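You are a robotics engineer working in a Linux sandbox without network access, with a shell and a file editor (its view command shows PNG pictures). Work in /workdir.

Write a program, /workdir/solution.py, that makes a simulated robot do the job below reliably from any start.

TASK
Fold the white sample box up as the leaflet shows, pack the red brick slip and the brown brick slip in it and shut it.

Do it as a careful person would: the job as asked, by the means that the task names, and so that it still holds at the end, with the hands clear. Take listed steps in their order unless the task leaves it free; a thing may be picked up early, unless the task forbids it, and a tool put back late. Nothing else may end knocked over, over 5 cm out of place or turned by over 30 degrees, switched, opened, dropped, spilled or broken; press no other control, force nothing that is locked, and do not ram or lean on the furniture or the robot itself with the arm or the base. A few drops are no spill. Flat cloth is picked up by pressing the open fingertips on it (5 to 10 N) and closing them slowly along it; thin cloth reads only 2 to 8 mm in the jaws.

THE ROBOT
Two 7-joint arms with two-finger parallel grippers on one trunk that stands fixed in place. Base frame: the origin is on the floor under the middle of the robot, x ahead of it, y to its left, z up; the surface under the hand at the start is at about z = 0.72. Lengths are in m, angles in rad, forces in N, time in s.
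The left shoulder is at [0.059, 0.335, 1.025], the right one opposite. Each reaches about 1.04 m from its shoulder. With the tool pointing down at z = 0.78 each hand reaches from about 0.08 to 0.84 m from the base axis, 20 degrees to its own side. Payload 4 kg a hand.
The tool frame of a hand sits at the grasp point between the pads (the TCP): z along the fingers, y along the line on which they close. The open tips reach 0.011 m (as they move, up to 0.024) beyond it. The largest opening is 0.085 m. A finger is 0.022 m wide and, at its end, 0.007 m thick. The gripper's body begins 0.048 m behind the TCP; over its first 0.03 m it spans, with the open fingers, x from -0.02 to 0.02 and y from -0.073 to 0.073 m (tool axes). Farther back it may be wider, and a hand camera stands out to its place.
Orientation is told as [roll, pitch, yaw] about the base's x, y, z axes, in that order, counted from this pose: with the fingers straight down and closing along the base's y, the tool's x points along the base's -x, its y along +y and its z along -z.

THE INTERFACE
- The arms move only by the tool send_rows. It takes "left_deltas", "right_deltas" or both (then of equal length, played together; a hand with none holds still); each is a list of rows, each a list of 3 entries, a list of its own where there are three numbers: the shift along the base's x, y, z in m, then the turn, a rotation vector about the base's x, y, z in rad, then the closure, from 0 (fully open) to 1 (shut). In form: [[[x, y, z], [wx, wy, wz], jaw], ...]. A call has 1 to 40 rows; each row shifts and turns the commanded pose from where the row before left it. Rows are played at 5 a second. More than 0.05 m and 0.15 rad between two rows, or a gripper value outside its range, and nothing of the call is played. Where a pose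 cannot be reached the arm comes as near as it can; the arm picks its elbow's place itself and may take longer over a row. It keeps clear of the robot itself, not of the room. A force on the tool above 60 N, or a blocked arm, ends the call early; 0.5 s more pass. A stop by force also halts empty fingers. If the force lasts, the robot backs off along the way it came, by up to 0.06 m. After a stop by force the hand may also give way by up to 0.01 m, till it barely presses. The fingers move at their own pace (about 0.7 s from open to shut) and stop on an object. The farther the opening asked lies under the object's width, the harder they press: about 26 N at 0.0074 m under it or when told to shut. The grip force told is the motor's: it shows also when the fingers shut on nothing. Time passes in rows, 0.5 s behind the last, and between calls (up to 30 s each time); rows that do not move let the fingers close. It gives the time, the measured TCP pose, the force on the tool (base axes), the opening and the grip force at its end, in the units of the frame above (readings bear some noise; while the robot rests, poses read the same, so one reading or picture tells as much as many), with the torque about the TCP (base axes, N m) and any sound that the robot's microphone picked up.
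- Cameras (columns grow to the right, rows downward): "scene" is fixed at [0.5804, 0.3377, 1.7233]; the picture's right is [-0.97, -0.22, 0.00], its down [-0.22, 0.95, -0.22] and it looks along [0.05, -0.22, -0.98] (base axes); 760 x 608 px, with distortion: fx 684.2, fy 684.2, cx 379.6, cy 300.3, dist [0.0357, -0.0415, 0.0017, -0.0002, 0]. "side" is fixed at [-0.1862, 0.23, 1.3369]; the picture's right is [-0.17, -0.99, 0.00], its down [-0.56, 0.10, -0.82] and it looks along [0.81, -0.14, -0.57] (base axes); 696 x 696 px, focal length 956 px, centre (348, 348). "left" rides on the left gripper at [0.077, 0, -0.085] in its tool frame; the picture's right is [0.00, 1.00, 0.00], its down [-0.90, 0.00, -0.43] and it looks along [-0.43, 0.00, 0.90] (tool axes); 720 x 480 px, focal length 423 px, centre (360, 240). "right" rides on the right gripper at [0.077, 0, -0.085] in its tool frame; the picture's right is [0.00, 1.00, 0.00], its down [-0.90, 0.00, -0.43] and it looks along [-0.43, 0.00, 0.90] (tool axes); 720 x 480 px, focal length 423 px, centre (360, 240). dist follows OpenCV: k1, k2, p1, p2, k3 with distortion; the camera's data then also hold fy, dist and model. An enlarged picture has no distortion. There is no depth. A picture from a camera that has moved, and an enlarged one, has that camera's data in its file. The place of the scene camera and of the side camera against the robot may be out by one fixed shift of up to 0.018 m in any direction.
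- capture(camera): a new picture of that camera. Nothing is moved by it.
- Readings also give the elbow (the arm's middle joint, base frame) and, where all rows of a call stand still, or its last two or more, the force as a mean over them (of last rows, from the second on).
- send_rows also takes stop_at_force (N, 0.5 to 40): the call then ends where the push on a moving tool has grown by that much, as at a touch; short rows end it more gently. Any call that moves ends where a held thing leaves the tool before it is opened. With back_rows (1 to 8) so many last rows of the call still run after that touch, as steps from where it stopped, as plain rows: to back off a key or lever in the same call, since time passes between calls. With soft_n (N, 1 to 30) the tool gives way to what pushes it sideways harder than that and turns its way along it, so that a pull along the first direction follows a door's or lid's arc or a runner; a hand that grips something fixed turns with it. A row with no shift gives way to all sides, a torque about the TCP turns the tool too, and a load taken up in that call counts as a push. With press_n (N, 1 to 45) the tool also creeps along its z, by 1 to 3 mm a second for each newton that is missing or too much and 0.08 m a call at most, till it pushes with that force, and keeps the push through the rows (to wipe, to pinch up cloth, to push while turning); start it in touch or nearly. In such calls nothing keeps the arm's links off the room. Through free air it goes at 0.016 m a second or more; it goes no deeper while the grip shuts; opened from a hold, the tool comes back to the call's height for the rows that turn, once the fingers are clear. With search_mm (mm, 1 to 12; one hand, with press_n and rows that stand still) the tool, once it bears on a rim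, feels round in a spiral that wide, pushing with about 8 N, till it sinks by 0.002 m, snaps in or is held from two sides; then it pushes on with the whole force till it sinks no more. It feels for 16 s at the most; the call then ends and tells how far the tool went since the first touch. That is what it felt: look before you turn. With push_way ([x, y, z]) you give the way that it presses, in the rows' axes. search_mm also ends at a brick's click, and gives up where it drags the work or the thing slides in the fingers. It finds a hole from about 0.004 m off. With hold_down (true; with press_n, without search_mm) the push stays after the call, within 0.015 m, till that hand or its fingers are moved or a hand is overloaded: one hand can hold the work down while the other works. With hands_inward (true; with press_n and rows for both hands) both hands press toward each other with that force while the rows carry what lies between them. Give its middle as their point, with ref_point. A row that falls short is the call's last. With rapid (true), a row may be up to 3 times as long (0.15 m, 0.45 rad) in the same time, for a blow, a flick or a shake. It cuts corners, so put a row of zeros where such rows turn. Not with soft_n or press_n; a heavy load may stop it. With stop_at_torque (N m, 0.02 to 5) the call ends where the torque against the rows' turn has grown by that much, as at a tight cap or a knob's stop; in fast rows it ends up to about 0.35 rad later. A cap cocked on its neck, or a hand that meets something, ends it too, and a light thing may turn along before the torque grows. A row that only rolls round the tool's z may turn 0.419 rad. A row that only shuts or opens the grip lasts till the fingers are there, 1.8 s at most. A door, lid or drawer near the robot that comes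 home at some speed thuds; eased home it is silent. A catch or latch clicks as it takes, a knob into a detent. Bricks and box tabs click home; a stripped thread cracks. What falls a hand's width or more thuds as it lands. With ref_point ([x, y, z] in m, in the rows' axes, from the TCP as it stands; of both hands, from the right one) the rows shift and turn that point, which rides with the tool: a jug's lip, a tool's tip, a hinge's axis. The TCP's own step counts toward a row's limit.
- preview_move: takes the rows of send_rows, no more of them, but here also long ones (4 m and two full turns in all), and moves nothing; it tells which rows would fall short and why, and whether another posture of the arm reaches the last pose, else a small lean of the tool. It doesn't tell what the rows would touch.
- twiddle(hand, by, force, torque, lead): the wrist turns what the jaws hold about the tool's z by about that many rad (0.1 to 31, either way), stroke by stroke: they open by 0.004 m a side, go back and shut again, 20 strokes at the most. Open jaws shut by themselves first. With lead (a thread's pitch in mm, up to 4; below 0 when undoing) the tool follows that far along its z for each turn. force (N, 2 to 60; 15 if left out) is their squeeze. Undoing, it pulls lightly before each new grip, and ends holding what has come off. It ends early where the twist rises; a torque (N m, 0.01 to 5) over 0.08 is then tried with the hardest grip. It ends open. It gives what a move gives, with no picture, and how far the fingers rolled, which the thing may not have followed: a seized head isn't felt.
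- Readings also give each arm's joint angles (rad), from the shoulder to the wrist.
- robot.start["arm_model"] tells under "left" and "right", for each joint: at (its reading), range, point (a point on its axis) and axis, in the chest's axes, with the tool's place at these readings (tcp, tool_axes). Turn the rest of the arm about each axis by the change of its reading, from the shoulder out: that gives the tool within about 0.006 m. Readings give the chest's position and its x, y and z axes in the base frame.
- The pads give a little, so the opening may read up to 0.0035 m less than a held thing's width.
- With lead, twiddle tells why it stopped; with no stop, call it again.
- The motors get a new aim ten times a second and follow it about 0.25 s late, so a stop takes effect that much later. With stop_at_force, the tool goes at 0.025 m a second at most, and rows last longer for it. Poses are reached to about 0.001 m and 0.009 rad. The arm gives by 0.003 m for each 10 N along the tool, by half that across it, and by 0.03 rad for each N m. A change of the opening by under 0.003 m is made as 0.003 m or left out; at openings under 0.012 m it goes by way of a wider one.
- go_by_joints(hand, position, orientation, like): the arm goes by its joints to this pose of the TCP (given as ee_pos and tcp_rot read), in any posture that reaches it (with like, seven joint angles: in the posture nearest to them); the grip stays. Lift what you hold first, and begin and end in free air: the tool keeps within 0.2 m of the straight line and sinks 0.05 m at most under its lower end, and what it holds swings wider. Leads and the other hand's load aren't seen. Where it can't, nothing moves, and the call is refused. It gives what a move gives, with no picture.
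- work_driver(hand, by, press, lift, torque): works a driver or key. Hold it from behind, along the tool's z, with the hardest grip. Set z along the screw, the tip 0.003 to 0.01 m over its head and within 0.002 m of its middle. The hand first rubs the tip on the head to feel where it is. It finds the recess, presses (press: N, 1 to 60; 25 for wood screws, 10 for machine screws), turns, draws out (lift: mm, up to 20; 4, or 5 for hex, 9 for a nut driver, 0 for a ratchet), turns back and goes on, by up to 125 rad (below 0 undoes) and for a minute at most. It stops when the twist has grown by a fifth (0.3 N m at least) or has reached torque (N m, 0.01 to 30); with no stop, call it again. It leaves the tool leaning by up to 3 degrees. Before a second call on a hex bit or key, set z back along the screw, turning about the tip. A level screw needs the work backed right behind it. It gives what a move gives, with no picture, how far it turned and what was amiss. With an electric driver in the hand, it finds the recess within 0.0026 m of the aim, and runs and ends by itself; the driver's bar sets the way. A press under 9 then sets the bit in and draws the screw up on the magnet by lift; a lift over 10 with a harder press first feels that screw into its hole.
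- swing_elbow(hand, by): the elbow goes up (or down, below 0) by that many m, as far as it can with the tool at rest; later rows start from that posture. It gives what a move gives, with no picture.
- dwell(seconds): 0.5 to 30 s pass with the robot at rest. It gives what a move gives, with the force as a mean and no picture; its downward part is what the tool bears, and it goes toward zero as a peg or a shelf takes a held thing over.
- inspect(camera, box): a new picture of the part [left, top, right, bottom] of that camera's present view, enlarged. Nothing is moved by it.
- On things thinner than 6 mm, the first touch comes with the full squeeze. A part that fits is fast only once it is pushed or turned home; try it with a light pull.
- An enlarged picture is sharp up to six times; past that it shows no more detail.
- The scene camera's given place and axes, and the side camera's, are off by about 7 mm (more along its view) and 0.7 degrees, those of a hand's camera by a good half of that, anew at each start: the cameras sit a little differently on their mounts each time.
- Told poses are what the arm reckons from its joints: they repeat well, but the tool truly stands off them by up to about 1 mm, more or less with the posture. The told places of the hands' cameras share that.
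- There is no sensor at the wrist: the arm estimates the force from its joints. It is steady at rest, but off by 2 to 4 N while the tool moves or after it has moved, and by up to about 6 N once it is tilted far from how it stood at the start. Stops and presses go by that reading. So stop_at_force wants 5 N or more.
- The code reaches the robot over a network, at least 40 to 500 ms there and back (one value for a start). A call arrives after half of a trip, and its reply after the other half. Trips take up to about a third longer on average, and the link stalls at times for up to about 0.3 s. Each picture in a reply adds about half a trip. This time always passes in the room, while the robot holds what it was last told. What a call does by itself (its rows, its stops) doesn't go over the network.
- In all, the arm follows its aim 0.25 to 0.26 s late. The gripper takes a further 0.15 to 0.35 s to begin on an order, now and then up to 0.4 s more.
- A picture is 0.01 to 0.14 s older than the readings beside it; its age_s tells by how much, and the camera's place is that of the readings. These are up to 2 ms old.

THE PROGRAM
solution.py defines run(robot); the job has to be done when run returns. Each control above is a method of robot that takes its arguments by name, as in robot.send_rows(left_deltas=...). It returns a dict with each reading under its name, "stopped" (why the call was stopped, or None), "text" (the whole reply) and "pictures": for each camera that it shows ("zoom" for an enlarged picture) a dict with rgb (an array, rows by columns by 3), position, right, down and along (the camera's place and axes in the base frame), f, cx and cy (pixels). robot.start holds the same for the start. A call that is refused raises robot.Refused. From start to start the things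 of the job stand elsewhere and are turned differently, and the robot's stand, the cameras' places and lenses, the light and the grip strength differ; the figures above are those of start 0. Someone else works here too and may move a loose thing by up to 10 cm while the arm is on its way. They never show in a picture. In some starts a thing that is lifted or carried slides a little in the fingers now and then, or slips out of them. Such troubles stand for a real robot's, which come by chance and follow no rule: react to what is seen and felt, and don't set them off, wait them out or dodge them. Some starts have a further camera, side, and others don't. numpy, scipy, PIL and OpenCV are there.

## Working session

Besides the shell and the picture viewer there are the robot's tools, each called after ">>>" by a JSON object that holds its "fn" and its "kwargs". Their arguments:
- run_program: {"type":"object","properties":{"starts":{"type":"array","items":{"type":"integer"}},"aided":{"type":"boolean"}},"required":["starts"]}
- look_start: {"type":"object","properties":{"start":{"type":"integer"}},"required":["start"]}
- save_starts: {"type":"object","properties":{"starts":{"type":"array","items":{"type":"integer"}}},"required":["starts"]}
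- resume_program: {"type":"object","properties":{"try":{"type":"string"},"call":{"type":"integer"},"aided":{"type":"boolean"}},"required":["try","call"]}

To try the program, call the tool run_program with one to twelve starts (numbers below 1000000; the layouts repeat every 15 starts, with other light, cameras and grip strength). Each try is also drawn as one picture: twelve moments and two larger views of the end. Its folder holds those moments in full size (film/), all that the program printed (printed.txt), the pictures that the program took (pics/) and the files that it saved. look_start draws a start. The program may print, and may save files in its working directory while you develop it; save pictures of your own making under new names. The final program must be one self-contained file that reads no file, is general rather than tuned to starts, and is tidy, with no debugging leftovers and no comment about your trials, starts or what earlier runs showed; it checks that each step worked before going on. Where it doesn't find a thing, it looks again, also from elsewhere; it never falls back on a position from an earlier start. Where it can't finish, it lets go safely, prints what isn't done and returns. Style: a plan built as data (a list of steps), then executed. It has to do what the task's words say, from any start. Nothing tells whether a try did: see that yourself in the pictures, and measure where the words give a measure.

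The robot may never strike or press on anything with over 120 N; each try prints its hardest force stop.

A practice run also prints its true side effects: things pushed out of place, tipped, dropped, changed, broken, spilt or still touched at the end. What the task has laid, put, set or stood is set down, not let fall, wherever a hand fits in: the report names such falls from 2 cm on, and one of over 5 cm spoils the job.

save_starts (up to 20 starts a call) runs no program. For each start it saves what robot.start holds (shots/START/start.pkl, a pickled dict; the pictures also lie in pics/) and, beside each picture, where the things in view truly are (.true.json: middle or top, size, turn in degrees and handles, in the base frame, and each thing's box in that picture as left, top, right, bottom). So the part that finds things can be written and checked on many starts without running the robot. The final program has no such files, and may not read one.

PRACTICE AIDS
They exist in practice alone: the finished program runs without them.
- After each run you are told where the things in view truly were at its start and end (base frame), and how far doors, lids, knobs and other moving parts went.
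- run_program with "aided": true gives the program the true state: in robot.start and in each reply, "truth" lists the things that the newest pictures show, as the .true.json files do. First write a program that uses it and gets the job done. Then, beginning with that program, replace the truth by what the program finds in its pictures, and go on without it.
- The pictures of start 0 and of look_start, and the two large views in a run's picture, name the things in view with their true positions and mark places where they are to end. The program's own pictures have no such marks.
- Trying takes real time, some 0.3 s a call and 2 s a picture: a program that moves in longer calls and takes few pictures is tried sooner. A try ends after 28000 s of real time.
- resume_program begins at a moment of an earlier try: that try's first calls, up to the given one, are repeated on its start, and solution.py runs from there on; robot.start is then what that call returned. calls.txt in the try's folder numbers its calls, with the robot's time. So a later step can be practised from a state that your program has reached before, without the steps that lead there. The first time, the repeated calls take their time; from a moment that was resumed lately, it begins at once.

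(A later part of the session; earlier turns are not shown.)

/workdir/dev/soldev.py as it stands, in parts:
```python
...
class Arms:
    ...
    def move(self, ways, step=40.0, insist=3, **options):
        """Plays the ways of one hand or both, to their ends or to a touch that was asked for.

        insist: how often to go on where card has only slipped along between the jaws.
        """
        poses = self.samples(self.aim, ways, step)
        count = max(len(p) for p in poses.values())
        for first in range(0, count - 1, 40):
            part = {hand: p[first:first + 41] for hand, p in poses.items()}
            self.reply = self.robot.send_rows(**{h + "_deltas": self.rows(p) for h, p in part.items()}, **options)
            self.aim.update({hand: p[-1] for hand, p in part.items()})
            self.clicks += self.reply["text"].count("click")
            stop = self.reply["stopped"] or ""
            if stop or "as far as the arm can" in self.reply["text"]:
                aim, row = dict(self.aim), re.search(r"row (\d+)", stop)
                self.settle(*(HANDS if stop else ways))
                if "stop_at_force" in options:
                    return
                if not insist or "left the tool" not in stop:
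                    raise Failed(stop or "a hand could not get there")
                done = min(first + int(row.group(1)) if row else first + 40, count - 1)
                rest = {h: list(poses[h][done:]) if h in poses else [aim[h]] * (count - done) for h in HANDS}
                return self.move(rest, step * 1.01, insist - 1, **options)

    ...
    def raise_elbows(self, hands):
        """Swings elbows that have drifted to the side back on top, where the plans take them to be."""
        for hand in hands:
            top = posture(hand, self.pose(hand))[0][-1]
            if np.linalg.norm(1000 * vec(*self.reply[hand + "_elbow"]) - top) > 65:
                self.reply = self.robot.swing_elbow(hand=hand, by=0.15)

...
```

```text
truly, at the end (base frame, m): white sample box middle [0.403, 0.069, 0.721], turned -73.0 degrees; red brick slip middle [0.4, 0.103, 0.733], turned -163.0 degrees; white sample box inside top [0.405, 0.069, 0.723], turned -73.0 degrees; brown brick slip middle [0.42, 0.04, 0.733], turned 18.0 degrees; white sample box wall top middle [0.335, 0.048, 0.761], turned to 86.2 degrees (shut 90.0, open 0.0); white sample box right front ear middle [0.352, -0.007, 0.741], turned to 89.5 degrees (shut 90.0, open 0.0); white sample box left back ear middle [0.454, 0.147, 0.741], turned to 89.7 degrees (shut 90.0, open 0.0); white sample box right lid wing middle [0.428, -0.004, 0.743], turned to 91.2 degrees (shut 90.0, open 0.0); white sample box right side middle [0.427, -0.009, 0.741], turned to 89.2 degrees (shut 90.0, open 0.0); white sample box inner wall middle [0.339, 0.049, 0.742], turned to 92.7 degrees (shut 90.0, open 0.0); white sample box front wall middle [0.332, 0.047, 0.741], turned to 89.2 degrees (shut 90.0, open 0.0); white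 sample box lid flap middle [0.342, 0.05, 0.74], turned to 88.6 degrees (shut 90.0, open 0.0); white sample box lid middle [0.408, 0.07, 0.758], turned to 91.7 degrees (shut 90.0, open 0.0); white sample box left lid wing middle [0.383, 0.143, 0.743], turned to 90.9 degrees (shut 90.0, open 0.0); white sample box left side middle [0.379, 0.147, 0.741], turned to 89.2 degrees (shut 90.0, open 0.0); white sample box back wall middle [0.474, 0.091, 0.741], turned to 90.4 degrees (shut 90.0, open 0.0)
truly, parts that move: white sample box left side turns from 90 (shut) to 0 (open) degrees: 0 at the start, 0 to 160.9 on the way, 89.2 at the end; white sample box left back ear turns from 90 (shut) to 0 (open) degrees: 0 at the start, -76.6 to 159.4 on the way, 89.7 at the end; white sample box left front ear turns from 90 (shut) to 0 (open) degrees: 0 at the start, -76.6 to 151 on the way, 89.5 at the end; white sample box right front ear turns from 90 (shut) to 0 (open) degrees: 0 at the start, -78.9 to 154.6 on the way, 89.5 at the end; white sample box left lid wing turns from 90 (shut) to 0 (open) degrees: 0 at the start, 0 to 172 on the way, 90.9 at the end; white sample box back wall turns from 90 (shut) to 0 (open) degrees: -0 at the start, -0.8 to 90.7 on the way, 90.4 at the end; white sample box front wall turns from 90 (shut) to 0 (open) degrees: -0 at the start, -0.1 to 91.5 on the way, 89.2 at the end; white sample box right side turns from 90 (shut) to 0 (open) degrees: 0 at the start, 0 to 161.3 on the way, 89.2 at the end
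The box is packed and shut.

start 6048: the program ran to its end; ended at 605 s after 303 calls; force stops 0; side effects: none; picture: runs/098_start6048/film.png
truly, at the start (base frame, m): white sample box middle [0.565, 0.07, 0.721], turned -60.0 degrees; red brick slip middle [0.367, -0.01, 0.73], turned -78.0 degrees; white sample box inside top [0.567, 0.071, 0.723], turned -60.0 degrees; brown brick slip middle [0.52, -0.137, 0.73], turned 169.0 degrees; white sample box left side middle [0.514, 0.157, 0.721], turned to 0.0 degrees (shut 90.0, open 0.0); white sample box left back ear middle [0.595, 0.204, 0.721], turned to 0.0 degrees (shut 90.0, open 0.0); white sample box left front ear middle [0.432, 0.109, 0.721], turned to 0.0 degrees (shut 90.0, open 0.0); white sample box back wall middle [0.646, 0.117, 0.721], turned to -0.0 degrees (shut 90.0, open 0.0); white sample box right front ear middle [0.534, -0.065, 0.721], turned to 0.0 degrees (shut 90.0, open 0.0); white sample box front wall middle [0.484, 0.023, 0.721], turned to -0.0 degrees (shut 90.0, open 0.0); white sample box left lid wing middle [0.679, 0.242, 0.721], turned to 0.0 degrees (shut 90.0, open 0.0); white sample box wall top middle [0.464, 0.011, 0.721], turned to 0.0 degrees (shut 90.0, open 0.0); white sample box inner wall middle [0.445, 0.0, 0.721], turned to 0.0 degrees (shut 90.0, open 0.0); white sample box right side middle [0.616, -0.018, 0.721], turned to 0.0 degrees (shut 90.0, open 0.0); white sample box lid middle [0.723, 0.162, 0.721], turned to 0.0 degrees (shut 90.0, open 0.0); white sample box right back ear middle [0.696, 0.03, 0.721], turned to 0.0 degrees (shut 90.0, open 0.0)
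truly, at the end (base frame, m): white sample box middle [0.498, -0.051, 0.721], turned -21.0 degrees; red brick slip middle [0.461, -0.032, 0.733], turned 70.0 degrees; white sample box inside top [0.499, -0.05, 0.723], turned -21.0 degrees; brown brick slip middle [0.528, -0.059, 0.733], turned 69.0 degrees; white sample box wall top middle [0.473, -0.118, 0.761], turned to 90.1 degrees (shut 90.0, open 0.0); white sample box left front ear middle [0.419, -0.097, 0.741], turned to 89.5 degrees (shut 90.0, open 0.0); white sample box front wall middle [0.471, -0.121, 0.741], turned to 89.2 degrees (shut 90.0, open 0.0); white sample box inner wall middle [0.474, -0.114, 0.741], turned to 88.8 degrees (shut 90.0, open 0.0); white sample box lid flap middle [0.476, -0.11, 0.74], turned to 84.3 degrees (shut 90.0, open 0.0); white sample box lid middle [0.5, -0.045, 0.758], turned to 95.1 degrees (shut 90.0, open 0.0); white sample box left lid wing middle [0.428, -0.019, 0.743], turned to 89.2 degrees (shut 90.0, open 0.0); white sample box left side middle [0.422, -0.022, 0.741], turned to 89.7 degrees (shut 90.0, open 0.0); white sample box back wall middle [0.525, 0.019, 0.741], turned to 86.9 degrees (shut 90.0, open 0.0); white sample box right front ear middle [0.526, -0.138, 0.741], turned to 89.5 degrees (shut 90.0, open 0.0); white sample box left back ear middle [0.468, 0.036, 0.741], turned to 89.3 degrees (shut 90.0, open 0.0); white sample box right back ear middle [0.579, -0.006, 0.741], turned to 89.3 degrees (shut 90.0, open 0.0)
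truly, parts that move: white sample box left side turns from 90 (shut) to 0 (open) degrees: 0 at the start, 0 to 160.8 on the way, 89.7 at the end; white sample box left back ear turns from 90 (shut) to 0 (open) degrees: 0 at the start, -74.3 to 165.4 on the way, 89.3 at the end; white sample box left front ear turns from 90 (shut) to 0 (open) degrees: 0 at the start, -74.3 to 156.6 on the way, 89.5 at the end; white sample box back wall turns from 90 (shut) to 0 (open) degrees: -0 at the start, -0.6 to 90.7 on the way, 86.9 at the end; white sample box right front ear turns from 90 (shut) to 0 (open) degrees: 0 at the start, -78.9 to 152.9 on the way, 89.5 at the end; white sample box front wall turns from 90 (shut) to 0 (open) degrees: -0 at the start, -0.1 to 90.9 on the way, 89.2 at the end; white sample box left lid wing turns from 90 (shut) to 0 (open) degrees: 0 at the start, 0 to 172 on the way, 89.2 at the end; white sample box wall top turns from 90 (shut) to 0 (open) degrees: 0 at the start, 0 to 93.8 on the way, 90.1 at the end
The box is packed and shut.

start 6064: the program ran to its end; ended at 668 s after 294 calls; force stops 0; side effects: none; picture: runs/098_start6064/film.png
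truly, at the start (base frame, m): white sample box middle [0.55, 0.057, 0.721], turned -53.0 degrees; red brick slip middle [0.37, -0.039, 0.73], turned 128.0 degrees; white sample box inside top [0.551, 0.058, 0.723], turned -53.0 degrees; brown brick slip middle [0.505, -0.145, 0.73], turned -18.0 degrees; white sample box right front ear middle [0.534, -0.08, 0.721], turned to 0.0 degrees (shut 90.0, open 0.0); white sample box inner wall middle [0.438, -0.026, 0.721], turned to 0.0 degrees (shut 90.0, open 0.0); white sample box wall top middle [0.457, -0.013, 0.721], turned to 0.0 degrees (shut 90.0, open 0.0); white sample box right side middle [0.611, -0.024, 0.721], turned to 0.0 degrees (shut 90.0, open 0.0); white sample box front wall middle [0.475, 0.001, 0.721], turned to -0.0 degrees (shut 90.0, open 0.0); white sample box left back ear middle [0.564, 0.194, 0.721], turned to 0.0 degrees (shut 90.0, open 0.0); white sample box left side middle [0.489, 0.138, 0.721], turned to 0.0 degrees (shut 90.0, open 0.0); white sample box left lid wing middle [0.643, 0.241, 0.721], turned to 0.0 degrees (shut 90.0, open 0.0); white sample box left front ear middle [0.413, 0.081, 0.721], turned to 0.0 degrees (shut 90.0, open 0.0); white sample box back wall middle [0.625, 0.113, 0.721], turned to -0.0 degrees (shut 90.0, open 0.0); white sample box right back ear middle [0.685, 0.032, 0.721], turned to 0.0 degrees (shut 90.0, open 0.0); white sample box lid middle [0.696, 0.167, 0.721], turned to 0.0 degrees (shut 90.0, open 0.0)
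truly, at the end (base frame, m): white sample box middle [0.455, -0.029, 0.721], turned -39.0 degrees; red brick slip middle [0.426, -0.001, 0.733], turned -129.0 degrees; white sample box inside top [0.456, -0.028, 0.723], turned -39.0 degrees; brown brick slip middle [0.481, -0.041, 0.733], turned -129.0 degrees; white sample box wall top middle [0.411, -0.084, 0.761], turned to 88.2 degrees (shut 90.0, open 0.0); white sample box lid flap middle [0.416, -0.078, 0.744], turned to 85.6 degrees (shut 90.0, open 0.0); white sample box front wall middle [0.408, -0.087, 0.741], turned to 89.2 degrees (shut 90.0, open 0.0); white sample box inner wall middle [0.413, -0.081, 0.742], turned to 90.7 degrees (shut 90.0, open 0.0); white sample box left front ear middle [0.366, -0.048, 0.741], turned to 89.5 degrees (shut 90.0, open 0.0); white sample box lid middle [0.46, -0.023, 0.76], turned to 93.7 degrees (shut 90.0, open 0.0); white sample box left back ear middle [0.453, 0.064, 0.741], turned to 89.2 degrees (shut 90.0, open 0.0); white sample box right front ear middle [0.455, -0.12, 0.741], turned to 89.5 degrees (shut 90.0, open 0.0); white sample box left lid wing middle [0.398, 0.023, 0.745], turned to 90.3 degrees (shut 90.0, open 0.0); white sample box left side middle [0.391, 0.022, 0.741], turned to 89.3 degrees (shut 90.0, open 0.0); white sample box back wall middle [0.502, 0.03, 0.741], turned to 86.8 degrees (shut 90.0, open 0.0); white sample box right lid wing middle [0.518, -0.073, 0.745], turned to 92.7 degrees (shut 90.0, open 0.0)
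truly, parts that move: white sample box right front ear turns from 90 (shut) to 0 (open) degrees: 0 at the start, -78.9 to 150.3 on the way, 89.5 at the end; white sample box inner wall turns from 90 (shut) to 0 (open) degrees: 0 at the start, 0 to 124 on the way, 90.7 at the end; white sample box wall top turns from 90 (shut) to 0 (open) degrees: 0 at the start, 0 to 91.8 on the way, 88.2 at the end; white sample box right side turns from 90 (shut) to 0 (open) degrees: 0 at the start, 0 to 161.4 on the way, 89.3 at the end; white sample box front wall turns from 90 (shut) to 0 (open) degrees: -0 at the start, -0.2 to 90.8 on the way, 89.2 at the end; white sample box left back ear turns from 90 (shut) to 0 (open) degrees: 0 at the start, -73.3 to 162.8 on the way, 89.2 at the end; white sample box left side turns from 90 (shut) to 0 (open) degrees: 0 at the start, 0 to 160.7 on the way, 89.3 at the end; white sample box left lid wing turns from 90 (shut) to 0 (open) degrees: 0 at the start, 0 to 172 on the way, 90.3 at the end
The box is packed and shut.

start 6080: the program ran to its end; ended at 544 s after 257 calls; force stops 0; side effects: none; picture: runs/098_start6080/film.png
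truly, at the start (base frame, m): white sample box middle [0.547, 0.174, 0.721], turned -63.0 degrees; red brick slip middle [0.359, 0.036, 0.73], turned 14.0 degrees; white sample box inside top [0.548, 0.175, 0.723], turned -63.0 degrees; brown brick slip middle [0.58, -0.096, 0.73], turned -95.0 degrees; white sample box left back ear middle [0.583, 0.306, 0.721], turned to 0.0 degrees (shut 90.0, open 0.0); white sample box left side middle [0.5, 0.264, 0.721], turned to 0.0 degrees (shut 90.0, open 0.0); white sample box left lid wing middle [0.668, 0.34, 0.721], turned to 0.0 degrees (shut 90.0, open 0.0); white sample box left front ear middle [0.416, 0.22, 0.721], turned to 0.0 degrees (shut 90.0, open 0.0); white sample box back wall middle [0.63, 0.217, 0.721], turned to -0.0 degrees (shut 90.0, open 0.0); white sample box right front ear middle [0.509, 0.041, 0.721], turned to 0.0 degrees (shut 90.0, open 0.0); white sample box lid middle [0.708, 0.258, 0.721], turned to 0.0 degrees (shut 90.0, open 0.0); white sample box front wall middle [0.463, 0.131, 0.721], turned to -0.0 degrees (shut 90.0, open 0.0); white sample box wall top middle [0.443, 0.12, 0.721], turned to 0.0 degrees (shut 90.0, open 0.0); white sample box inner wall middle [0.423, 0.11, 0.721], turned to 0.0 degrees (shut 90.0, open 0.0); white sample box lid flap middle [0.783, 0.297, 0.721], turned to 0.0 degrees (shut 90.0, open 0.0); white sample box right back ear middle [0.676, 0.127, 0.721], turned to 0.0 degrees (shut 90.0, open 0.0)
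truly, at the end (base frame, m): white sample box middle [0.386, 0.07, 0.721], turned -60.0 degrees; red brick slip middle [0.374, 0.102, 0.733], turned 29.0 degrees; white sample box inside top [0.388, 0.071, 0.723], turned -60.0 degrees; brown brick slip middle [0.405, 0.047, 0.733], turned -151.0 degrees; white sample box wall top middle [0.325, 0.034, 0.761], turned to 89.3 degrees (shut 90.0, open 0.0); white sample box right front ear middle [0.354, -0.015, 0.741], turned to 89.5 degrees (shut 90.0, open 0.0); white sample box lid flap middle [0.332, 0.039, 0.744], turned to 85.6 degrees (shut 90.0, open 0.0); white sample box front wall middle [0.322, 0.033, 0.741], turned to 89.2 degrees (shut 90.0, open 0.0); white sample box inner wall middle [0.328, 0.036, 0.741], turned to 89.7 degrees (shut 90.0, open 0.0); white sample box left back ear middle [0.418, 0.157, 0.741], turned to 89.2 degrees (shut 90.0, open 0.0); white sample box lid middle [0.393, 0.073, 0.76], turned to 93.7 degrees (shut 90.0, open 0.0); white sample box right lid wing middle [0.429, 0.006, 0.745], turned to 91.9 degrees (shut 90.0, open 0.0); white sample box left front ear middle [0.296, 0.084, 0.741], turned to 89.5 degrees (shut 90.0, open 0.0); white sample box right side middle [0.427, -0.001, 0.741], turned to 89.5 degrees (shut 90.0, open 0.0); white sample box left lid wing middle [0.352, 0.139, 0.745], turned to 90.3 degrees (shut 90.0, open 0.0); white sample box back wall middle [0.451, 0.108, 0.741], turned to 86.8 degrees (shut 90.0, open 0.0)
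truly, parts that move: white sample box left back ear turns from 90 (shut) to 0 (open) degrees: 0 at the start, -73.8 to 163.3 on the way, 89.2 at the end; white sample box left side turns from 90 (shut) to 0 (open) degrees: 0 at the start, 0 to 160.8 on the way, 89.5 at the end; white sample box left lid wing turns from 90 (shut) to 0 (open) degrees: 0 at the start, 0 to 172 on the way, 90.3 at the end; white sample box left front ear turns from 90 (shut) to 0 (open) degrees: 0 at the start, -73.8 to 157.3 on the way, 89.5 at the end; white sample box back wall turns from 90 (shut) to 0 (open) degrees: -0 at the start, -0.6 to 90.6 on the way, 86.8 at the end; white sample box right front ear turns from 90 (shut) to 0 (open) degrees: 0 at the start, -78.8 to 152.2 on the way, 89.5 at the end; white sample box lid turns from 90 (shut) to 0 (open) degrees: 0 at the start, -0.2 to 93.7 on the way, 93.7 at the end; white sample box front wall turns from 90 (shut) to 0 (open) degrees: -0 at the start, -0.2 to 90.7 on the way, 89.2 at the end
The box is packed and shut.

start 6096: the program ran to its end; ended at 551 s after 271 calls; force stops 0; side effects: none; picture: runs/098_start6096/film.png
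truly, at the start (base frame, m): white sample box middle [0.594, 0.032, 0.721], turned -42.0 degrees; red brick slip middle [0.327, 0.013, 0.73], turned 174.0 degrees; white sample box inside top [0.595, 0.033, 0.723], turned -42.0 degrees; brown brick slip middle [0.497, -0.154, 0.73], turned -8.0 degrees; white sample box left back ear middle [0.581, 0.168, 0.722], turned to 0.0 degrees (shut 90.0, open 0.0); white sample box left side middle [0.519, 0.1, 0.721], turned to -0.0 degrees (shut 90.0, open 0.0); white sample box left lid wing middle [0.649, 0.23, 0.721], turned to 0.0 degrees (shut 90.0, open 0.0); white sample box inner wall middle [0.5, -0.071, 0.721], turned to 0.0 degrees (shut 90.0, open 0.0); white sample box right front ear middle [0.605, -0.106, 0.721], turned to 0.0 degrees (shut 90.0, open 0.0); white sample box wall top middle [0.515, -0.055, 0.721], turned to 0.0 degrees (shut 90.0, open 0.0); white sample box front wall middle [0.531, -0.038, 0.721], turned to -0.0 degrees (shut 90.0, open 0.0); white sample box left front ear middle [0.455, 0.029, 0.721], turned to 0.0 degrees (shut 90.0, open 0.0); white sample box back wall middle [0.656, 0.101, 0.721], turned to -0.0 degrees (shut 90.0, open 0.0); white sample box lid middle [0.716, 0.167, 0.721], turned to 0.0 degrees (shut 90.0, open 0.0); white sample box right side middle [0.669, -0.036, 0.721], turned to 0.0 degrees (shut 90.0, open 0.0); white sample box lid flap middle [0.772, 0.23, 0.721], turned to 0.0 degrees (shut 90.0, open 0.0)
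truly, at the end (base frame, m): white sample box middle [0.447, -0.021, 0.721], turned -40.0 degrees; red brick slip middle [0.422, 0.009, 0.733], turned -131.0 degrees; white sample box inside top [0.448, -0.02, 0.723], turned -40.0 degrees; brown brick slip middle [0.475, -0.035, 0.733], turned 50.0 degrees; white sample box wall top middle [0.401, -0.076, 0.761], turned to 86.5 degrees (shut 90.0, open 0.0); white sample box front wall middle [0.399, -0.078, 0.741], turned to 89.2 degrees (shut 90.0, open 0.0); white sample box inner wall middle [0.404, -0.073, 0.742], turned to 92.4 degrees (shut 90.0, open 0.0); white sample box lid flap middle [0.406, -0.07, 0.74], turned to 88.1 degrees (shut 90.0, open 0.0); white sample box left front ear middle [0.357, -0.039, 0.741], turned to 89.5 degrees (shut 90.0, open 0.0); white sample box lid middle [0.45, -0.017, 0.758], turned to 92.1 degrees (shut 90.0, open 0.0); white sample box right front ear middle [0.445, -0.113, 0.741], turned to 89.5 degrees (shut 90.0, open 0.0); white sample box left back ear middle [0.446, 0.071, 0.741], turned to 89.5 degrees (shut 90.0, open 0.0); white sample box left lid wing middle [0.389, 0.031, 0.743], turned to 88.2 degrees (shut 90.0, open 0.0); white sample box left side middle [0.384, 0.031, 0.741], turned to 89.2 degrees (shut 90.0, open 0.0); white sample box back wall middle [0.494, 0.036, 0.741], turned to 90.0 degrees (shut 90.0, open 0.0); white sample box right lid wing middle [0.507, -0.068, 0.743], turned to 92.3 degrees (shut 90.0, open 0.0)
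truly, parts that move: white sample box left back ear turns from 90 (shut) to 0 (open) degrees: 0 at the start, -75.9 to 162.8 on the way, 89.5 at the end; white sample box left side turns from 90 (shut) to 0 (open) degrees: -0 at the start, -0 to 160.7 on the way, 89.2 at the end; white sample box left lid wing turns from 90 (shut) to 0 (open) degrees: 0 at the start, 0 to 170.7 on the way, 88.2 at the end; white sample box inner wall turns from 90 (shut) to 0 (open) degrees: 0 at the start, 0 to 128.8 on the way, 92.4 at the end; white sample box right front ear turns from 90 (shut) to 0 (open) degrees: 0 at the start, -77.5 to 151.8 on the way, 89.5 at the end; white sample box wall top turns from 90 (shut) to 0 (open) degrees: 0 at the start, 0 to 90.1 on the way, 86.5 at the end; white sample box front wall turns from 90 (shut) to 0 (open) degrees: -0 at the start, -0.2 to 90.8 on the way, 89.2 at the end; white sample box left front ear turns from 90 (shut) to 0 (open) degrees: 0 at the start, -75.9 to 158.1 on the way, 89.5 at the end
The box is packed and shut.

start 6112: the program ran to its end; ended at 519 s after 262 calls; force stops 0; side effects: none; picture: runs/098_start6112/film.png
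truly, at the start (base frame, m): white sample box middle [0.568, 0.129, 0.721], turned -18.0 degrees; red brick slip middle [0.374, 0.018, 0.73], turned 18.0 degrees; white sample box inside top [0.568, 0.13, 0.723], turned -18.0 degrees; brown brick slip middle [0.508, -0.111, 0.73], turned 176.0 degrees; white sample box left back ear middle [0.5, 0.248, 0.721], turned to 0.0 degrees (shut 90.0, open 0.0); white sample box back wall middle [0.596, 0.218, 0.721], turned to -0.0 degrees (shut 90.0, open 0.0); white sample box left lid wing middle [0.536, 0.332, 0.721], turned to 0.0 degrees (shut 90.0, open 0.0); white sample box left side middle [0.471, 0.159, 0.721], turned to 0.0 degrees (shut 90.0, open 0.0); white sample box lid middle [0.623, 0.302, 0.721], turned to 0.0 degrees (shut 90.0, open 0.0); white sample box inner wall middle [0.526, -0.004, 0.721], turned to 0.0 degrees (shut 90.0, open 0.0); white sample box right back ear middle [0.692, 0.187, 0.721], turned to 0.0 degrees (shut 90.0, open 0.0); white sample box wall top middle [0.532, 0.017, 0.721], turned to 0.0 degrees (shut 90.0, open 0.0); white sample box lid flap middle [0.648, 0.382, 0.721], turned to 0.0 degrees (shut 90.0, open 0.0); white sample box left front ear middle [0.443, 0.069, 0.721], turned to 0.0 degrees (shut 90.0, open 0.0); white sample box right lid wing middle [0.711, 0.277, 0.721], turned to 0.0 degrees (shut 90.0, open 0.0); white sample box right side middle [0.664, 0.098, 0.721], turned to 0.0 degrees (shut 90.0, open 0.0)
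truly, at the end (base frame, m): white sample box middle [0.397, 0.082, 0.721], turned -57.0 degrees; red brick slip middle [0.383, 0.117, 0.733], turned 31.0 degrees; white sample box inside top [0.398, 0.082, 0.723], turned -57.0 degrees; brown brick slip middle [0.418, 0.061, 0.733], turned -147.0 degrees; white sample box left back ear middle [0.424, 0.17, 0.741], turned to 89.7 degrees (shut 90.0, open 0.0); white sample box right back ear middle [0.489, 0.07, 0.741], turned to 89.7 degrees (shut 90.0, open 0.0); white sample box right lid wing middle [0.441, 0.019, 0.743], turned to 91.1 degrees (shut 90.0, open 0.0); white sample box right side middle [0.442, 0.013, 0.741], turned to 89.2 degrees (shut 90.0, open 0.0); white sample box back wall middle [0.459, 0.122, 0.741], turned to 90.3 degrees (shut 90.0, open 0.0); white sample box left lid wing middle [0.357, 0.148, 0.743], turned to 89.4 degrees (shut 90.0, open 0.0); white sample box left side middle [0.353, 0.15, 0.741], turned to 89.2 degrees (shut 90.0, open 0.0); white sample box lid middle [0.401, 0.084, 0.758], turned to 91.9 degrees (shut 90.0, open 0.0); white sample box right front ear middle [0.369, -0.005, 0.741], turned to 89.5 degrees (shut 90.0, open 0.0); white sample box wall top middle [0.337, 0.043, 0.761], turned to 86.3 degrees (shut 90.0, open 0.0); white sample box lid flap middle [0.343, 0.047, 0.74], turned to 88.4 degrees (shut 90.0, open 0.0); white sample box inner wall middle [0.341, 0.045, 0.742], turned to 92.6 degrees (shut 90.0, open 0.0)
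truly, parts that move: white sample box left back ear turns from 90 (shut) to 0 (open) degrees: 0 at the start, -68.7 to 164.7 on the way, 89.7 at the end; white sample box back wall turns from 90 (shut) to 0 (open) degrees: -0 at the start, -0.6 to 90.6 on the way, 90.3 at the end; white sample box left lid wing turns from 90 (shut) to 0 (open) degrees: 0 at the start, 0 to 172 on the way, 89.4 at the end; white sample box left side turns from 90 (shut) to 0 (open) degrees: 0 at the start, 0 to 158.9 on the way, 89.2 at the end; white sample box lid turns from 90 (shut) to 0 (open) degrees: 0 at the start, -0.2 to 91.9 on the way, 91.9 at the end; white sample box inner wall turns from 90 (shut) to 0 (open) degrees: 0 at the start, 0 to 129 on the way, 92.6 at the end; white sample box right back ear turns from 90 (shut) to 0 (open) degrees: 0 at the start, -56.5 to 160.1 on the way, 89.7 at the end; white sample box wall top turns from 90 (shut) to 0 (open) degrees: 0 at the start, 0 to 90.4 on the way, 86.3 at the end
The box is packed and shut.

start 6128: the program ran to its end; ended at 594 s after 274 calls; force stops 0; side effects: none; picture: runs/098_start6128/film.png
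truly, at the start (base frame, m): white sample box middle [0.598, 0.118, 0.721], turned -68.0 degrees; red brick slip middle [0.431, 0.007, 0.73], turned -78.0 degrees; white sample box inside top [0.6, 0.119, 0.723], turned -68.0 degrees; brown brick slip middle [0.524, -0.139, 0.73], turned -172.0 degrees; white sample box right front ear middle [0.547, -0.01, 0.721], turned to 0.0 degrees (shut 90.0, open 0.0); white sample box left front ear middle [0.473, 0.177, 0.721], turned to 0.0 degrees (shut 90.0, open 0.0); white sample box left side middle [0.561, 0.212, 0.721], turned to 0.0 degrees (shut 90.0, open 0.0); white sample box right side middle [0.635, 0.024, 0.721], turned to 0.0 degrees (shut 90.0, open 0.0); white sample box inner wall middle [0.469, 0.067, 0.721], turned to 0.0 degrees (shut 90.0, open 0.0); white sample box wall top middle [0.49, 0.075, 0.721], turned to 0.0 degrees (shut 90.0, open 0.0); white sample box left back ear middle [0.648, 0.246, 0.721], turned to 0.0 degrees (shut 90.0, open 0.0); white sample box front wall middle [0.511, 0.084, 0.721], turned to -0.0 degrees (shut 90.0, open 0.0); white sample box back wall middle [0.686, 0.153, 0.721], turned to -0.0 degrees (shut 90.0, open 0.0); white sample box right back ear middle [0.722, 0.058, 0.721], turned to 0.0 degrees (shut 90.0, open 0.0); white sample box left lid wing middle [0.737, 0.271, 0.721], turned to 0.0 degrees (shut 90.0, open 0.0); leaflet middle [0.894, -0.089, 0.853], turned -150.0 degrees
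truly, at the end (base frame, m): white sample box middle [0.447, -0.038, 0.721], turned -37.0 degrees; red brick slip middle [0.42, -0.011, 0.733], turned 51.0 degrees; white sample box inside top [0.448, -0.037, 0.723], turned -37.0 degrees; brown brick slip middle [0.471, -0.053, 0.733], turned 53.0 degrees; white sample box wall top middle [0.404, -0.095, 0.761], turned to 90.1 degrees (shut 90.0, open 0.0); white sample box front wall middle [0.402, -0.098, 0.741], turned to 89.2 degrees (shut 90.0, open 0.0); white sample box inner wall middle [0.407, -0.092, 0.741], turned to 88.8 degrees (shut 90.0, open 0.0); white sample box lid flap middle [0.409, -0.089, 0.742], turned to 84.7 degrees (shut 90.0, open 0.0); white sample box left front ear middle [0.358, -0.061, 0.741], turned to 89.5 degrees (shut 90.0, open 0.0); white sample box lid middle [0.451, -0.033, 0.759], turned to 94.6 degrees (shut 90.0, open 0.0); white sample box left back ear middle [0.442, 0.054, 0.741], turned to 89.2 degrees (shut 90.0, open 0.0); white sample box right front ear middle [0.45, -0.13, 0.741], turned to 89.5 degrees (shut 90.0, open 0.0); white sample box left lid wing middle [0.388, 0.012, 0.744], turned to 89.7 degrees (shut 90.0, open 0.0); white sample box left side middle [0.382, 0.011, 0.741], turned to 89.6 degrees (shut 90.0, open 0.0); white sample box back wall middle [0.492, 0.022, 0.741], turned to 86.9 degrees (shut 90.0, open 0.0); white sample box right lid wing middle [0.511, -0.08, 0.744], turned to 91.7 degrees (shut 90.0, open 0.0)
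truly, parts that move: white sample box right front ear turns from 90 (shut) to 0 (open) degrees: 0 at the start, -78.8 to 152.6 on the way, 89.5 at the end; white sample box left front ear turns from 90 (shut) to 0 (open) degrees: 0 at the start, -76.2 to 141.8 on the way, 89.5 at the end; white sample box left side turns from 90 (shut) to 0 (open) degrees: 0 at the start, 0 to 160.8 on the way, 89.6 at the end; white sample box right side turns from 90 (shut) to 0 (open) degrees: 0 at the start, 0 to 161.4 on the way, 89.6 at the end; white sample box inner wall turns from 90 (shut) to 0 (open) degrees: 0 at the start, 0 to 126.1 on the way, 88.8 at the end; white sample box wall top turns from 90 (shut) to 0 (open) degrees: 0 at the start, 0 to 94.7 on the way, 90.1 at the end; white sample box left back ear turns from 90 (shut) to 0 (open) degrees: 0 at the start, -76.1 to 164.6 on the way, 89.2 at the end; white sample box front wall turns from 90 (shut) to 0 (open) degrees: -0 at the start, -0.1 to 90.7 on the way, 89.2 at the end
The box is packed and shut.

start 6144: the program ran to its end; ended at 686 s after 273 calls; force stops 0; side effects: none; picture: runs/098_start6144/film.png
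truly, at the start (base frame, m): white sample box middle [0.61, 0.088, 0.721], turned -47.0 degrees; red brick slip middle [0.414, -0.013, 0.73], turned -154.0 degrees; white sample box inside top [0.611, 0.089, 0.723], turned -47.0 degrees; brown brick slip middle [0.532, -0.107, 0.73], turned 170.0 degrees; white sample box left side middle [0.54, 0.162, 0.721], turned to 0.0 degrees (shut 90.0, open 0.0); white sample box left back ear middle [0.608, 0.225, 0.721], turned to 0.0 degrees (shut 90.0, open 0.0); white sample box left front ear middle [0.472, 0.096, 0.721], turned to 0.0 degrees (shut 90.0, open 0.0); white sample box back wall middle [0.678, 0.153, 0.721], turned to -0.0 degrees (shut 90.0, open 0.0); white sample box front wall middle [0.542, 0.024, 0.721], turned to -0.0 degrees (shut 90.0, open 0.0); white sample box left lid wing middle [0.681, 0.282, 0.721], turned to 0.0 degrees (shut 90.0, open 0.0); white sample box wall top middle [0.525, 0.008, 0.721], turned to 0.0 degrees (shut 90.0, open 0.0); white sample box inner wall middle [0.509, -0.007, 0.721], turned to 0.0 degrees (shut 90.0, open 0.0); white sample box lid middle [0.742, 0.213, 0.721], turned to 0.0 degrees (shut 90.0, open 0.0); white sample box right front ear middle [0.61, -0.05, 0.721], turned to 0.0 degrees (shut 90.0, open 0.0); white sample box right side middle [0.679, 0.015, 0.721], turned to 0.0 degrees (shut 90.0, open 0.0); white sample box right back ear middle [0.747, 0.079, 0.721], turned to 0.0 degrees (shut 90.0, open 0.0)
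truly, at the end (base frame, m): white sample box middle [0.409, 0.05, 0.721], turned -59.0 degrees; red brick slip middle [0.397, 0.08, 0.733], turned -150.0 degrees; white sample box inside top [0.41, 0.05, 0.723], turned -59.0 degrees; brown brick slip middle [0.428, 0.027, 0.733], turned -150.0 degrees; white sample box wall top middle [0.348, 0.013, 0.761], turned to 89.0 degrees (shut 90.0, open 0.0); white sample box right front ear middle [0.377, -0.036, 0.741], turned to 89.5 degrees (shut 90.0, open 0.0); white sample box lid flap middle [0.355, 0.018, 0.744], turned to 85.7 degrees (shut 90.0, open 0.0); white sample box front wall middle [0.345, 0.012, 0.741], turned to 89.2 degrees (shut 90.0, open 0.0); white sample box inner wall middle [0.351, 0.015, 0.741], turned to 90.0 degrees (shut 90.0, open 0.0); white sample box left back ear middle [0.44, 0.137, 0.741], turned to 89.2 degrees (shut 90.0, open 0.0); white sample box lid middle [0.415, 0.053, 0.76], turned to 93.6 degrees (shut 90.0, open 0.0); white sample box right lid wing middle [0.452, -0.014, 0.745], turned to 92.9 degrees (shut 90.0, open 0.0); white sample box left front ear middle [0.318, 0.063, 0.741], turned to 89.5 degrees (shut 90.0, open 0.0); white sample box right side middle [0.45, -0.021, 0.741], turned to 89.4 degrees (shut 90.0, open 0.0); white sample box left lid wing middle [0.374, 0.118, 0.745], turned to 91.2 degrees (shut 90.0, open 0.0); white sample box back wall middle [0.474, 0.088, 0.741], turned to 86.8 degrees (shut 90.0, open 0.0)
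truly, parts that move: white sample box left side turns from 90 (shut) to 0 (open) degrees: 0 at the start, 0 to 160.9 on the way, 89.4 at the end; white sample box left back ear turns from 90 (shut) to 0 (open) degrees: 0 at the start, -76.8 to 162.5 on the way, 89.2 at the end; white sample box left front ear turns from 90 (shut) to 0 (open) degrees: 0 at the start, -76.8 to 155.3 on the way, 89.5 at the end; white sample box back wall turns from 90 (shut) to 0 (open) degrees: -0 at the start, -0.7 to 90.6 on the way, 86.8 at the end; white sample box front wall turns from 90 (shut) to 0 (open) degrees: -0 at the start, -0.1 to 90.7 on the way, 89.2 at the end; white sample box left lid wing turns from 90 (shut) to 0 (open) degrees: 0 at the start, 0 to 172 on the way, 91.2 at the end; white sample box wall top turns from 90 (shut) to 0 (open) degrees: 0 at the start, 0 to 92.4 on the way, 89 at the end; white sample box inner wall turns from 90 (shut) to 0 (open) degrees: 0 at the start, 0 to 126.7 on the way, 90 at the end
The box is packed and shut.
```

View /workdir/runs/098_start6016/film.png

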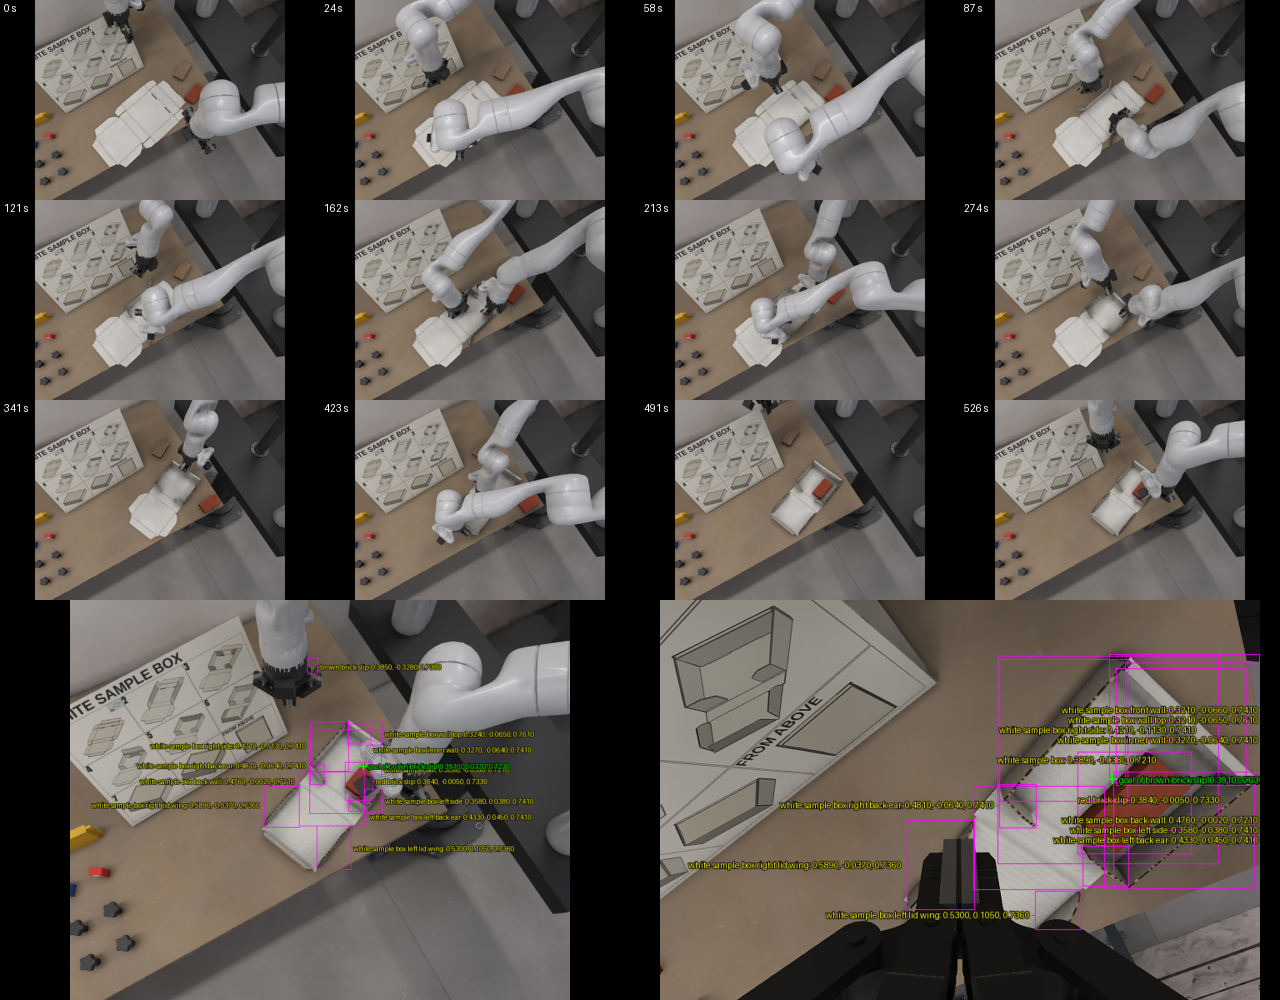

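```bash
cd /workdir; sed -n 140,310p dev/eyes.py; tail -45 runs/098_start6016/calls.txt | tr '\n' ';' | sed 's/send_rows/S/g; s/capture/c/g; s/swing_elbow/e/g; s/ s / /g'; ls runs/098_start6016/pics | grep png | tail -30 | tr '\n' ' '
```

```text
            best = min(best, (rows + 4 * max(wanted - room, 0), room, ways), key=lambda option: option[0])
            if best[1] >= wanted and not 2 < count < 60:
                break
        _, room, ways = best
        if room < min(0, room_at(now) - 2):
            raise Failed("the hands find no free way")
        self.arms.move({hand: ways[hand] for hand in goals}, step=48)
        self.arms.raise_elbows(goals)

    def upright(self, hand, point):
        """The pose at a point that asks the least turning of an idle hand."""
        line = point - SHOULDERS[hand]
        ahead = np.degrees(np.arctan2(line[1], line[0]))
        return np.r_[point, 0, 0, np.clip(self.arms.aim[hand][5], ahead - 130, ahead + 130), 0]

    def aside(self, hand, way):
        """Where a hand waits while the other goes along a way."""
        poses = np.array([self.upright(hand, vec(*place)) for place in WAITING[hand]])[:, None]
        cost, balls = self.rate(hand, poses)
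        room = room_between(balls, posture(other(hand), np.reshape(way, (-1, 7)))[0]).min(1)
        return poses[np.argmin(cost - np.minimum(room, 80) / 10), 0]

    def unwind(self):
        """Brings an arm whose shoulder or wrist has turned over back into its usual posture."""
        for hand in HANDS:
            joints = np.degrees(self.arms.reply[hand + "_joint angles"])
            if min(joints[1], joints[5]) < 0 or abs(joints[2]) > 75:
                self.travel({h: self.upright(h, vec(520, MIDDLE + 300 * side_of(h), 1070)) for h in HANDS})
                self.arms.straighten(hand)


# ---------------------------------------------------------------- keeping track of things

class Watcher(Mover):
    """Finds the things, and keeps what is known of them up to date."""

    def __init__(self, robot):
        super().__init__(robot)
        self.cameras = {name: Camera((0.4, 4) if name in HANDS else (0.7, 14)) for name in robot.start["pictures"]}
        self.views, self.doubtful = [], set()

    def view(self, name):
        picture = self.arms.robot.capture(camera=name)["pictures"][name]
        view = View(self.cameras[name], picture, self.arms.balls(name))
        if view.camera.hues is None:
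            guess_hues(view)
        return view

    def wide_views(self):
        """Views of the whole table, one after the other for as long as more are asked for."""
        level = None if self.table else 1010
        for name in ("scene", "side", "scene"):
            if name in self.cameras:
                self.travel({hand: self.upright(hand, vec(*WAITING[hand][0])) for hand in HANDS}, level)
                yield self.view(name)
        self.travel({hand: vec(560, 40 + 130 * side_of(hand), 1030, 0, 0, 0, 0) for hand in HANDS}, level)
        yield from map(self.view, HANDS)

    def overlook(self, points, height=210.0, turned=False):
        """Views of these points from both hands, side by side above them."""
        goals, (x, y, _) = {}, points.mean(0)
        height = max(TABLE + height, self.box.edges()[:, 2].max() + 50)
        for hand in HANDS:
            side = side_of(hand)
            yaws = [yaw for yaw in range(-180, 181, 30) if side * heading(yaw)[1] > -0.6]
            poses = vec(*[(x + ahead, y + 125 * side, height + more, 0, 0, yaw, 0)
                          for ahead in range(-270, 121, 30) for more in (0, 90) for yaw in yaws])
            cost = self.rate(hand, poses[:, None])[0] + (poses[:, 2] - height) / 20 - 8 * in_sight(poses, points)
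            cost += turned * np.maximum(130 - abs(wrap(poses[:, 5] - self.arms.aim[hand][5])), 0) / 4
            if not np.isfinite(cost).any():
                raise Failed("the hands cannot get above the box")
            goals[hand] = poses[cost.argmin()]
        self.travel(goals)
        return [self.view(hand) for hand in HANDS]

    def survey(self):
        """Finds the flat box, the table and the slips, and learns from far and near views how the cameras sit."""
        for camera in self.cameras.values():
            camera.error = np.zeros(6)
        for wide in self.wide_views():
            score, rough = find_box(wide, Box(vec(550, 50, TABLE), 0), 350, range(-180, 180, 6))
            if score > 0.3:
                break
        else:
            raise Failed("the flat box is nowhere to be seen")
        learn_hues(wide, rough)
        self.box, self.table = rough, Table(wide, rough)
        border = np.vstack([rough.outline(name) for name in PANELS if name not in ("floor", "lid")])
        views = self.overlook(border, 235)
        _, box = max((find_box(view, rough, 130, range(-30, 31, 6)) for view in views), key=lambda found: found[0])
        for view in views:
            learn_hues(view, box)
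        wide.camera.error[3:] += wide.mount[0] @ (box.origin - rough.origin)
        views += self.overlook(border, 190, turned=True)
        box, *_ = fit(views + [wide], faces, box, (14, 8), {view.camera: None for view in views + [wide]})
        views += self.overlook(border, 60)
        box, good, bad = fit(views + [wide], faces, box, (12, 6, 4, 3), {view.camera: None for view in views + [wide]})
        if good < 1.8 * bad or np.linalg.norm(wide.camera.error[3:]) > 55:
            raise Failed("the views of the box do not agree")
        self.box, self.table = box, Table(wide, box)
        for colour in SLIPS:
            self.spot_slip(colour, [wide], vec(500, 0), 380)

    def spot_slip(self, colour, views, near, reach, roll=0):
        """Looks for a slip around a point; tells whether it was seen."""
        slip = Slip(np.r_[near[:2], TABLE], 0, {"roll": roll})
        score, slip = max((find_slip(view, colour, slip, reach) for view in views), key=lambda found: found[0])
        if score > 0.5:
            on_card = self.box.plain(self.box.local(slip.origin)[:2])
            self.slips[colour] = Slip(slip.origin + UP * CARD * on_card, slip.yaw)
        return score > 0.5

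    def seek_slip(self, colour):
        """Looks all over the table for a slip whose place is not known."""
        for roll in (0, 90):
            sightings = (self.spot_slip(colour, [view], vec(500, 0), 380, roll) for view in self.wide_views())
            if colour in self.slips or any(sightings):
                return
            self.doubtful.add(colour)
        raise Failed(f"the {colour} slip is nowhere to be seen")

    def look(self, way):
        """Measures where the box lies, how far the panels of a way have been folded, and where the slips lie."""
        self.unwind()
        wide_views = self.wide_views()
        for last in (False, False, True):
            shapes = stages(self.box, way)
            points = [shape.outline(name) for shape in (shapes[0], shapes[-1]) for name in way or ["floor"]]
            views = self.overlook(np.vstack(points + [self.box.edges()[::8]]))
            box, good, bad = locate(views, self.box, way)
            in_place = np.linalg.norm(box.origin - self.box.origin) < 6
            if good > max((0.9 if in_place else 1.6) * bad, 40) or last:
                break
            wide = next(wide_views)
            score, rough = max((find_box(wide, shape, 170, range(-48, 49, 6)) for shape in shapes),
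                               key=lambda found: found[0])
            self.box = rough if score > 0.25 else self.box
        if good < max(0.7 * bad, 40):
            raise Failed("the box is nowhere to be seen")
        self.box, self.views = box, views
        for colour in SLIPS:
            self.spot_slip(colour, views, self.slips.get(colour, self.box).origin, 130)

    def has_moved(self, views):
        """Tells whether these views show the box elsewhere than it was seen, and goes by them if so."""
        box, good, bad = locate(views, self.box, {})
        moved = good > max(bad, 40) and np.linalg.norm(box.origin - self.box.origin) > 12
        self.box = box if moved else self.box
        return moved

    def approach(self, goals, way=None):
        """Takes the hands to their goals, and makes sure on the way that the things still lie where they were seen."""
        arms = self.arms
        lift = UP * max(TABLE + 95 - min(pose[2] for pose in goals.values()), 0)
        self.travel({hand: shifted(goals[hand], lift) if hand in goals else self.aside(hand, way) for hand in HANDS})
        if self.has_moved([self.view(hand) for hand in goals]):
            raise Failed("the box no longer lies where it was seen")
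        idle = {hand: arms.force(hand) for hand in goals}
        arms.move({hand: [pose] for hand, pose in goals.items()})
        if any((arms.force(hand) - idle[hand])[2] > 6.5 for hand in goals):
            self.doubtful.update(name for name, slip in self.slips.items()
                                 if any(np.linalg.norm(pose[:2] - slip.origin[:2]) < 150 for pose in goals.values()))
            raise Failed("something lies under the fingers")
205 454.3 c;206 454.6 c;207 458.9 S;208 459.1 c;209 460.2 S;210 463.5 S;211 466.8 S;212 467.0 c;213 467.2 c;214 471.7 S;215 471.9 c;216 473.2 S;217 475.1 S;218 476.6 S;219 478.5 S;220 480.8 S;221 481.0 c;222 482.4 S;223 485.7 S;224 485.9 c;225 486.1 c;226 490.4 S;227 490.6 c;228 492.0 S;229 496.9 S;230 497.1 c;231 497.3 c;232 501.6 S;233 501.8 c;234 503.2 S;235 506.5 S;236 506.6 c;237 506.9 c;238 511.2 S;239 511.4 c;240 512.8 S;241 516.1 S;242 516.3 c;243 516.6 c;244 520.8 S;245 521.0 c;246 522.5 S;247 525.8 S;248 526.0 c;249 526.2 c;210_left.png 211_right.png 213_left.png 214_right.png 224_left.png 225_right.png 227_right.png 232_right.png 233_scene.png 238_left.png 239_right.png 241_right.png 246_left.png 247_right.png 249_right.png 255_scene.png 258_left.png 259_right.png 261_scene.png 264_left.png 265_right.png 267_scene.png 270_left.png 271_right.png 273_scene.png 276_left.png 277_right.png 279_scene.png 282_left.png 283_right.png 
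```

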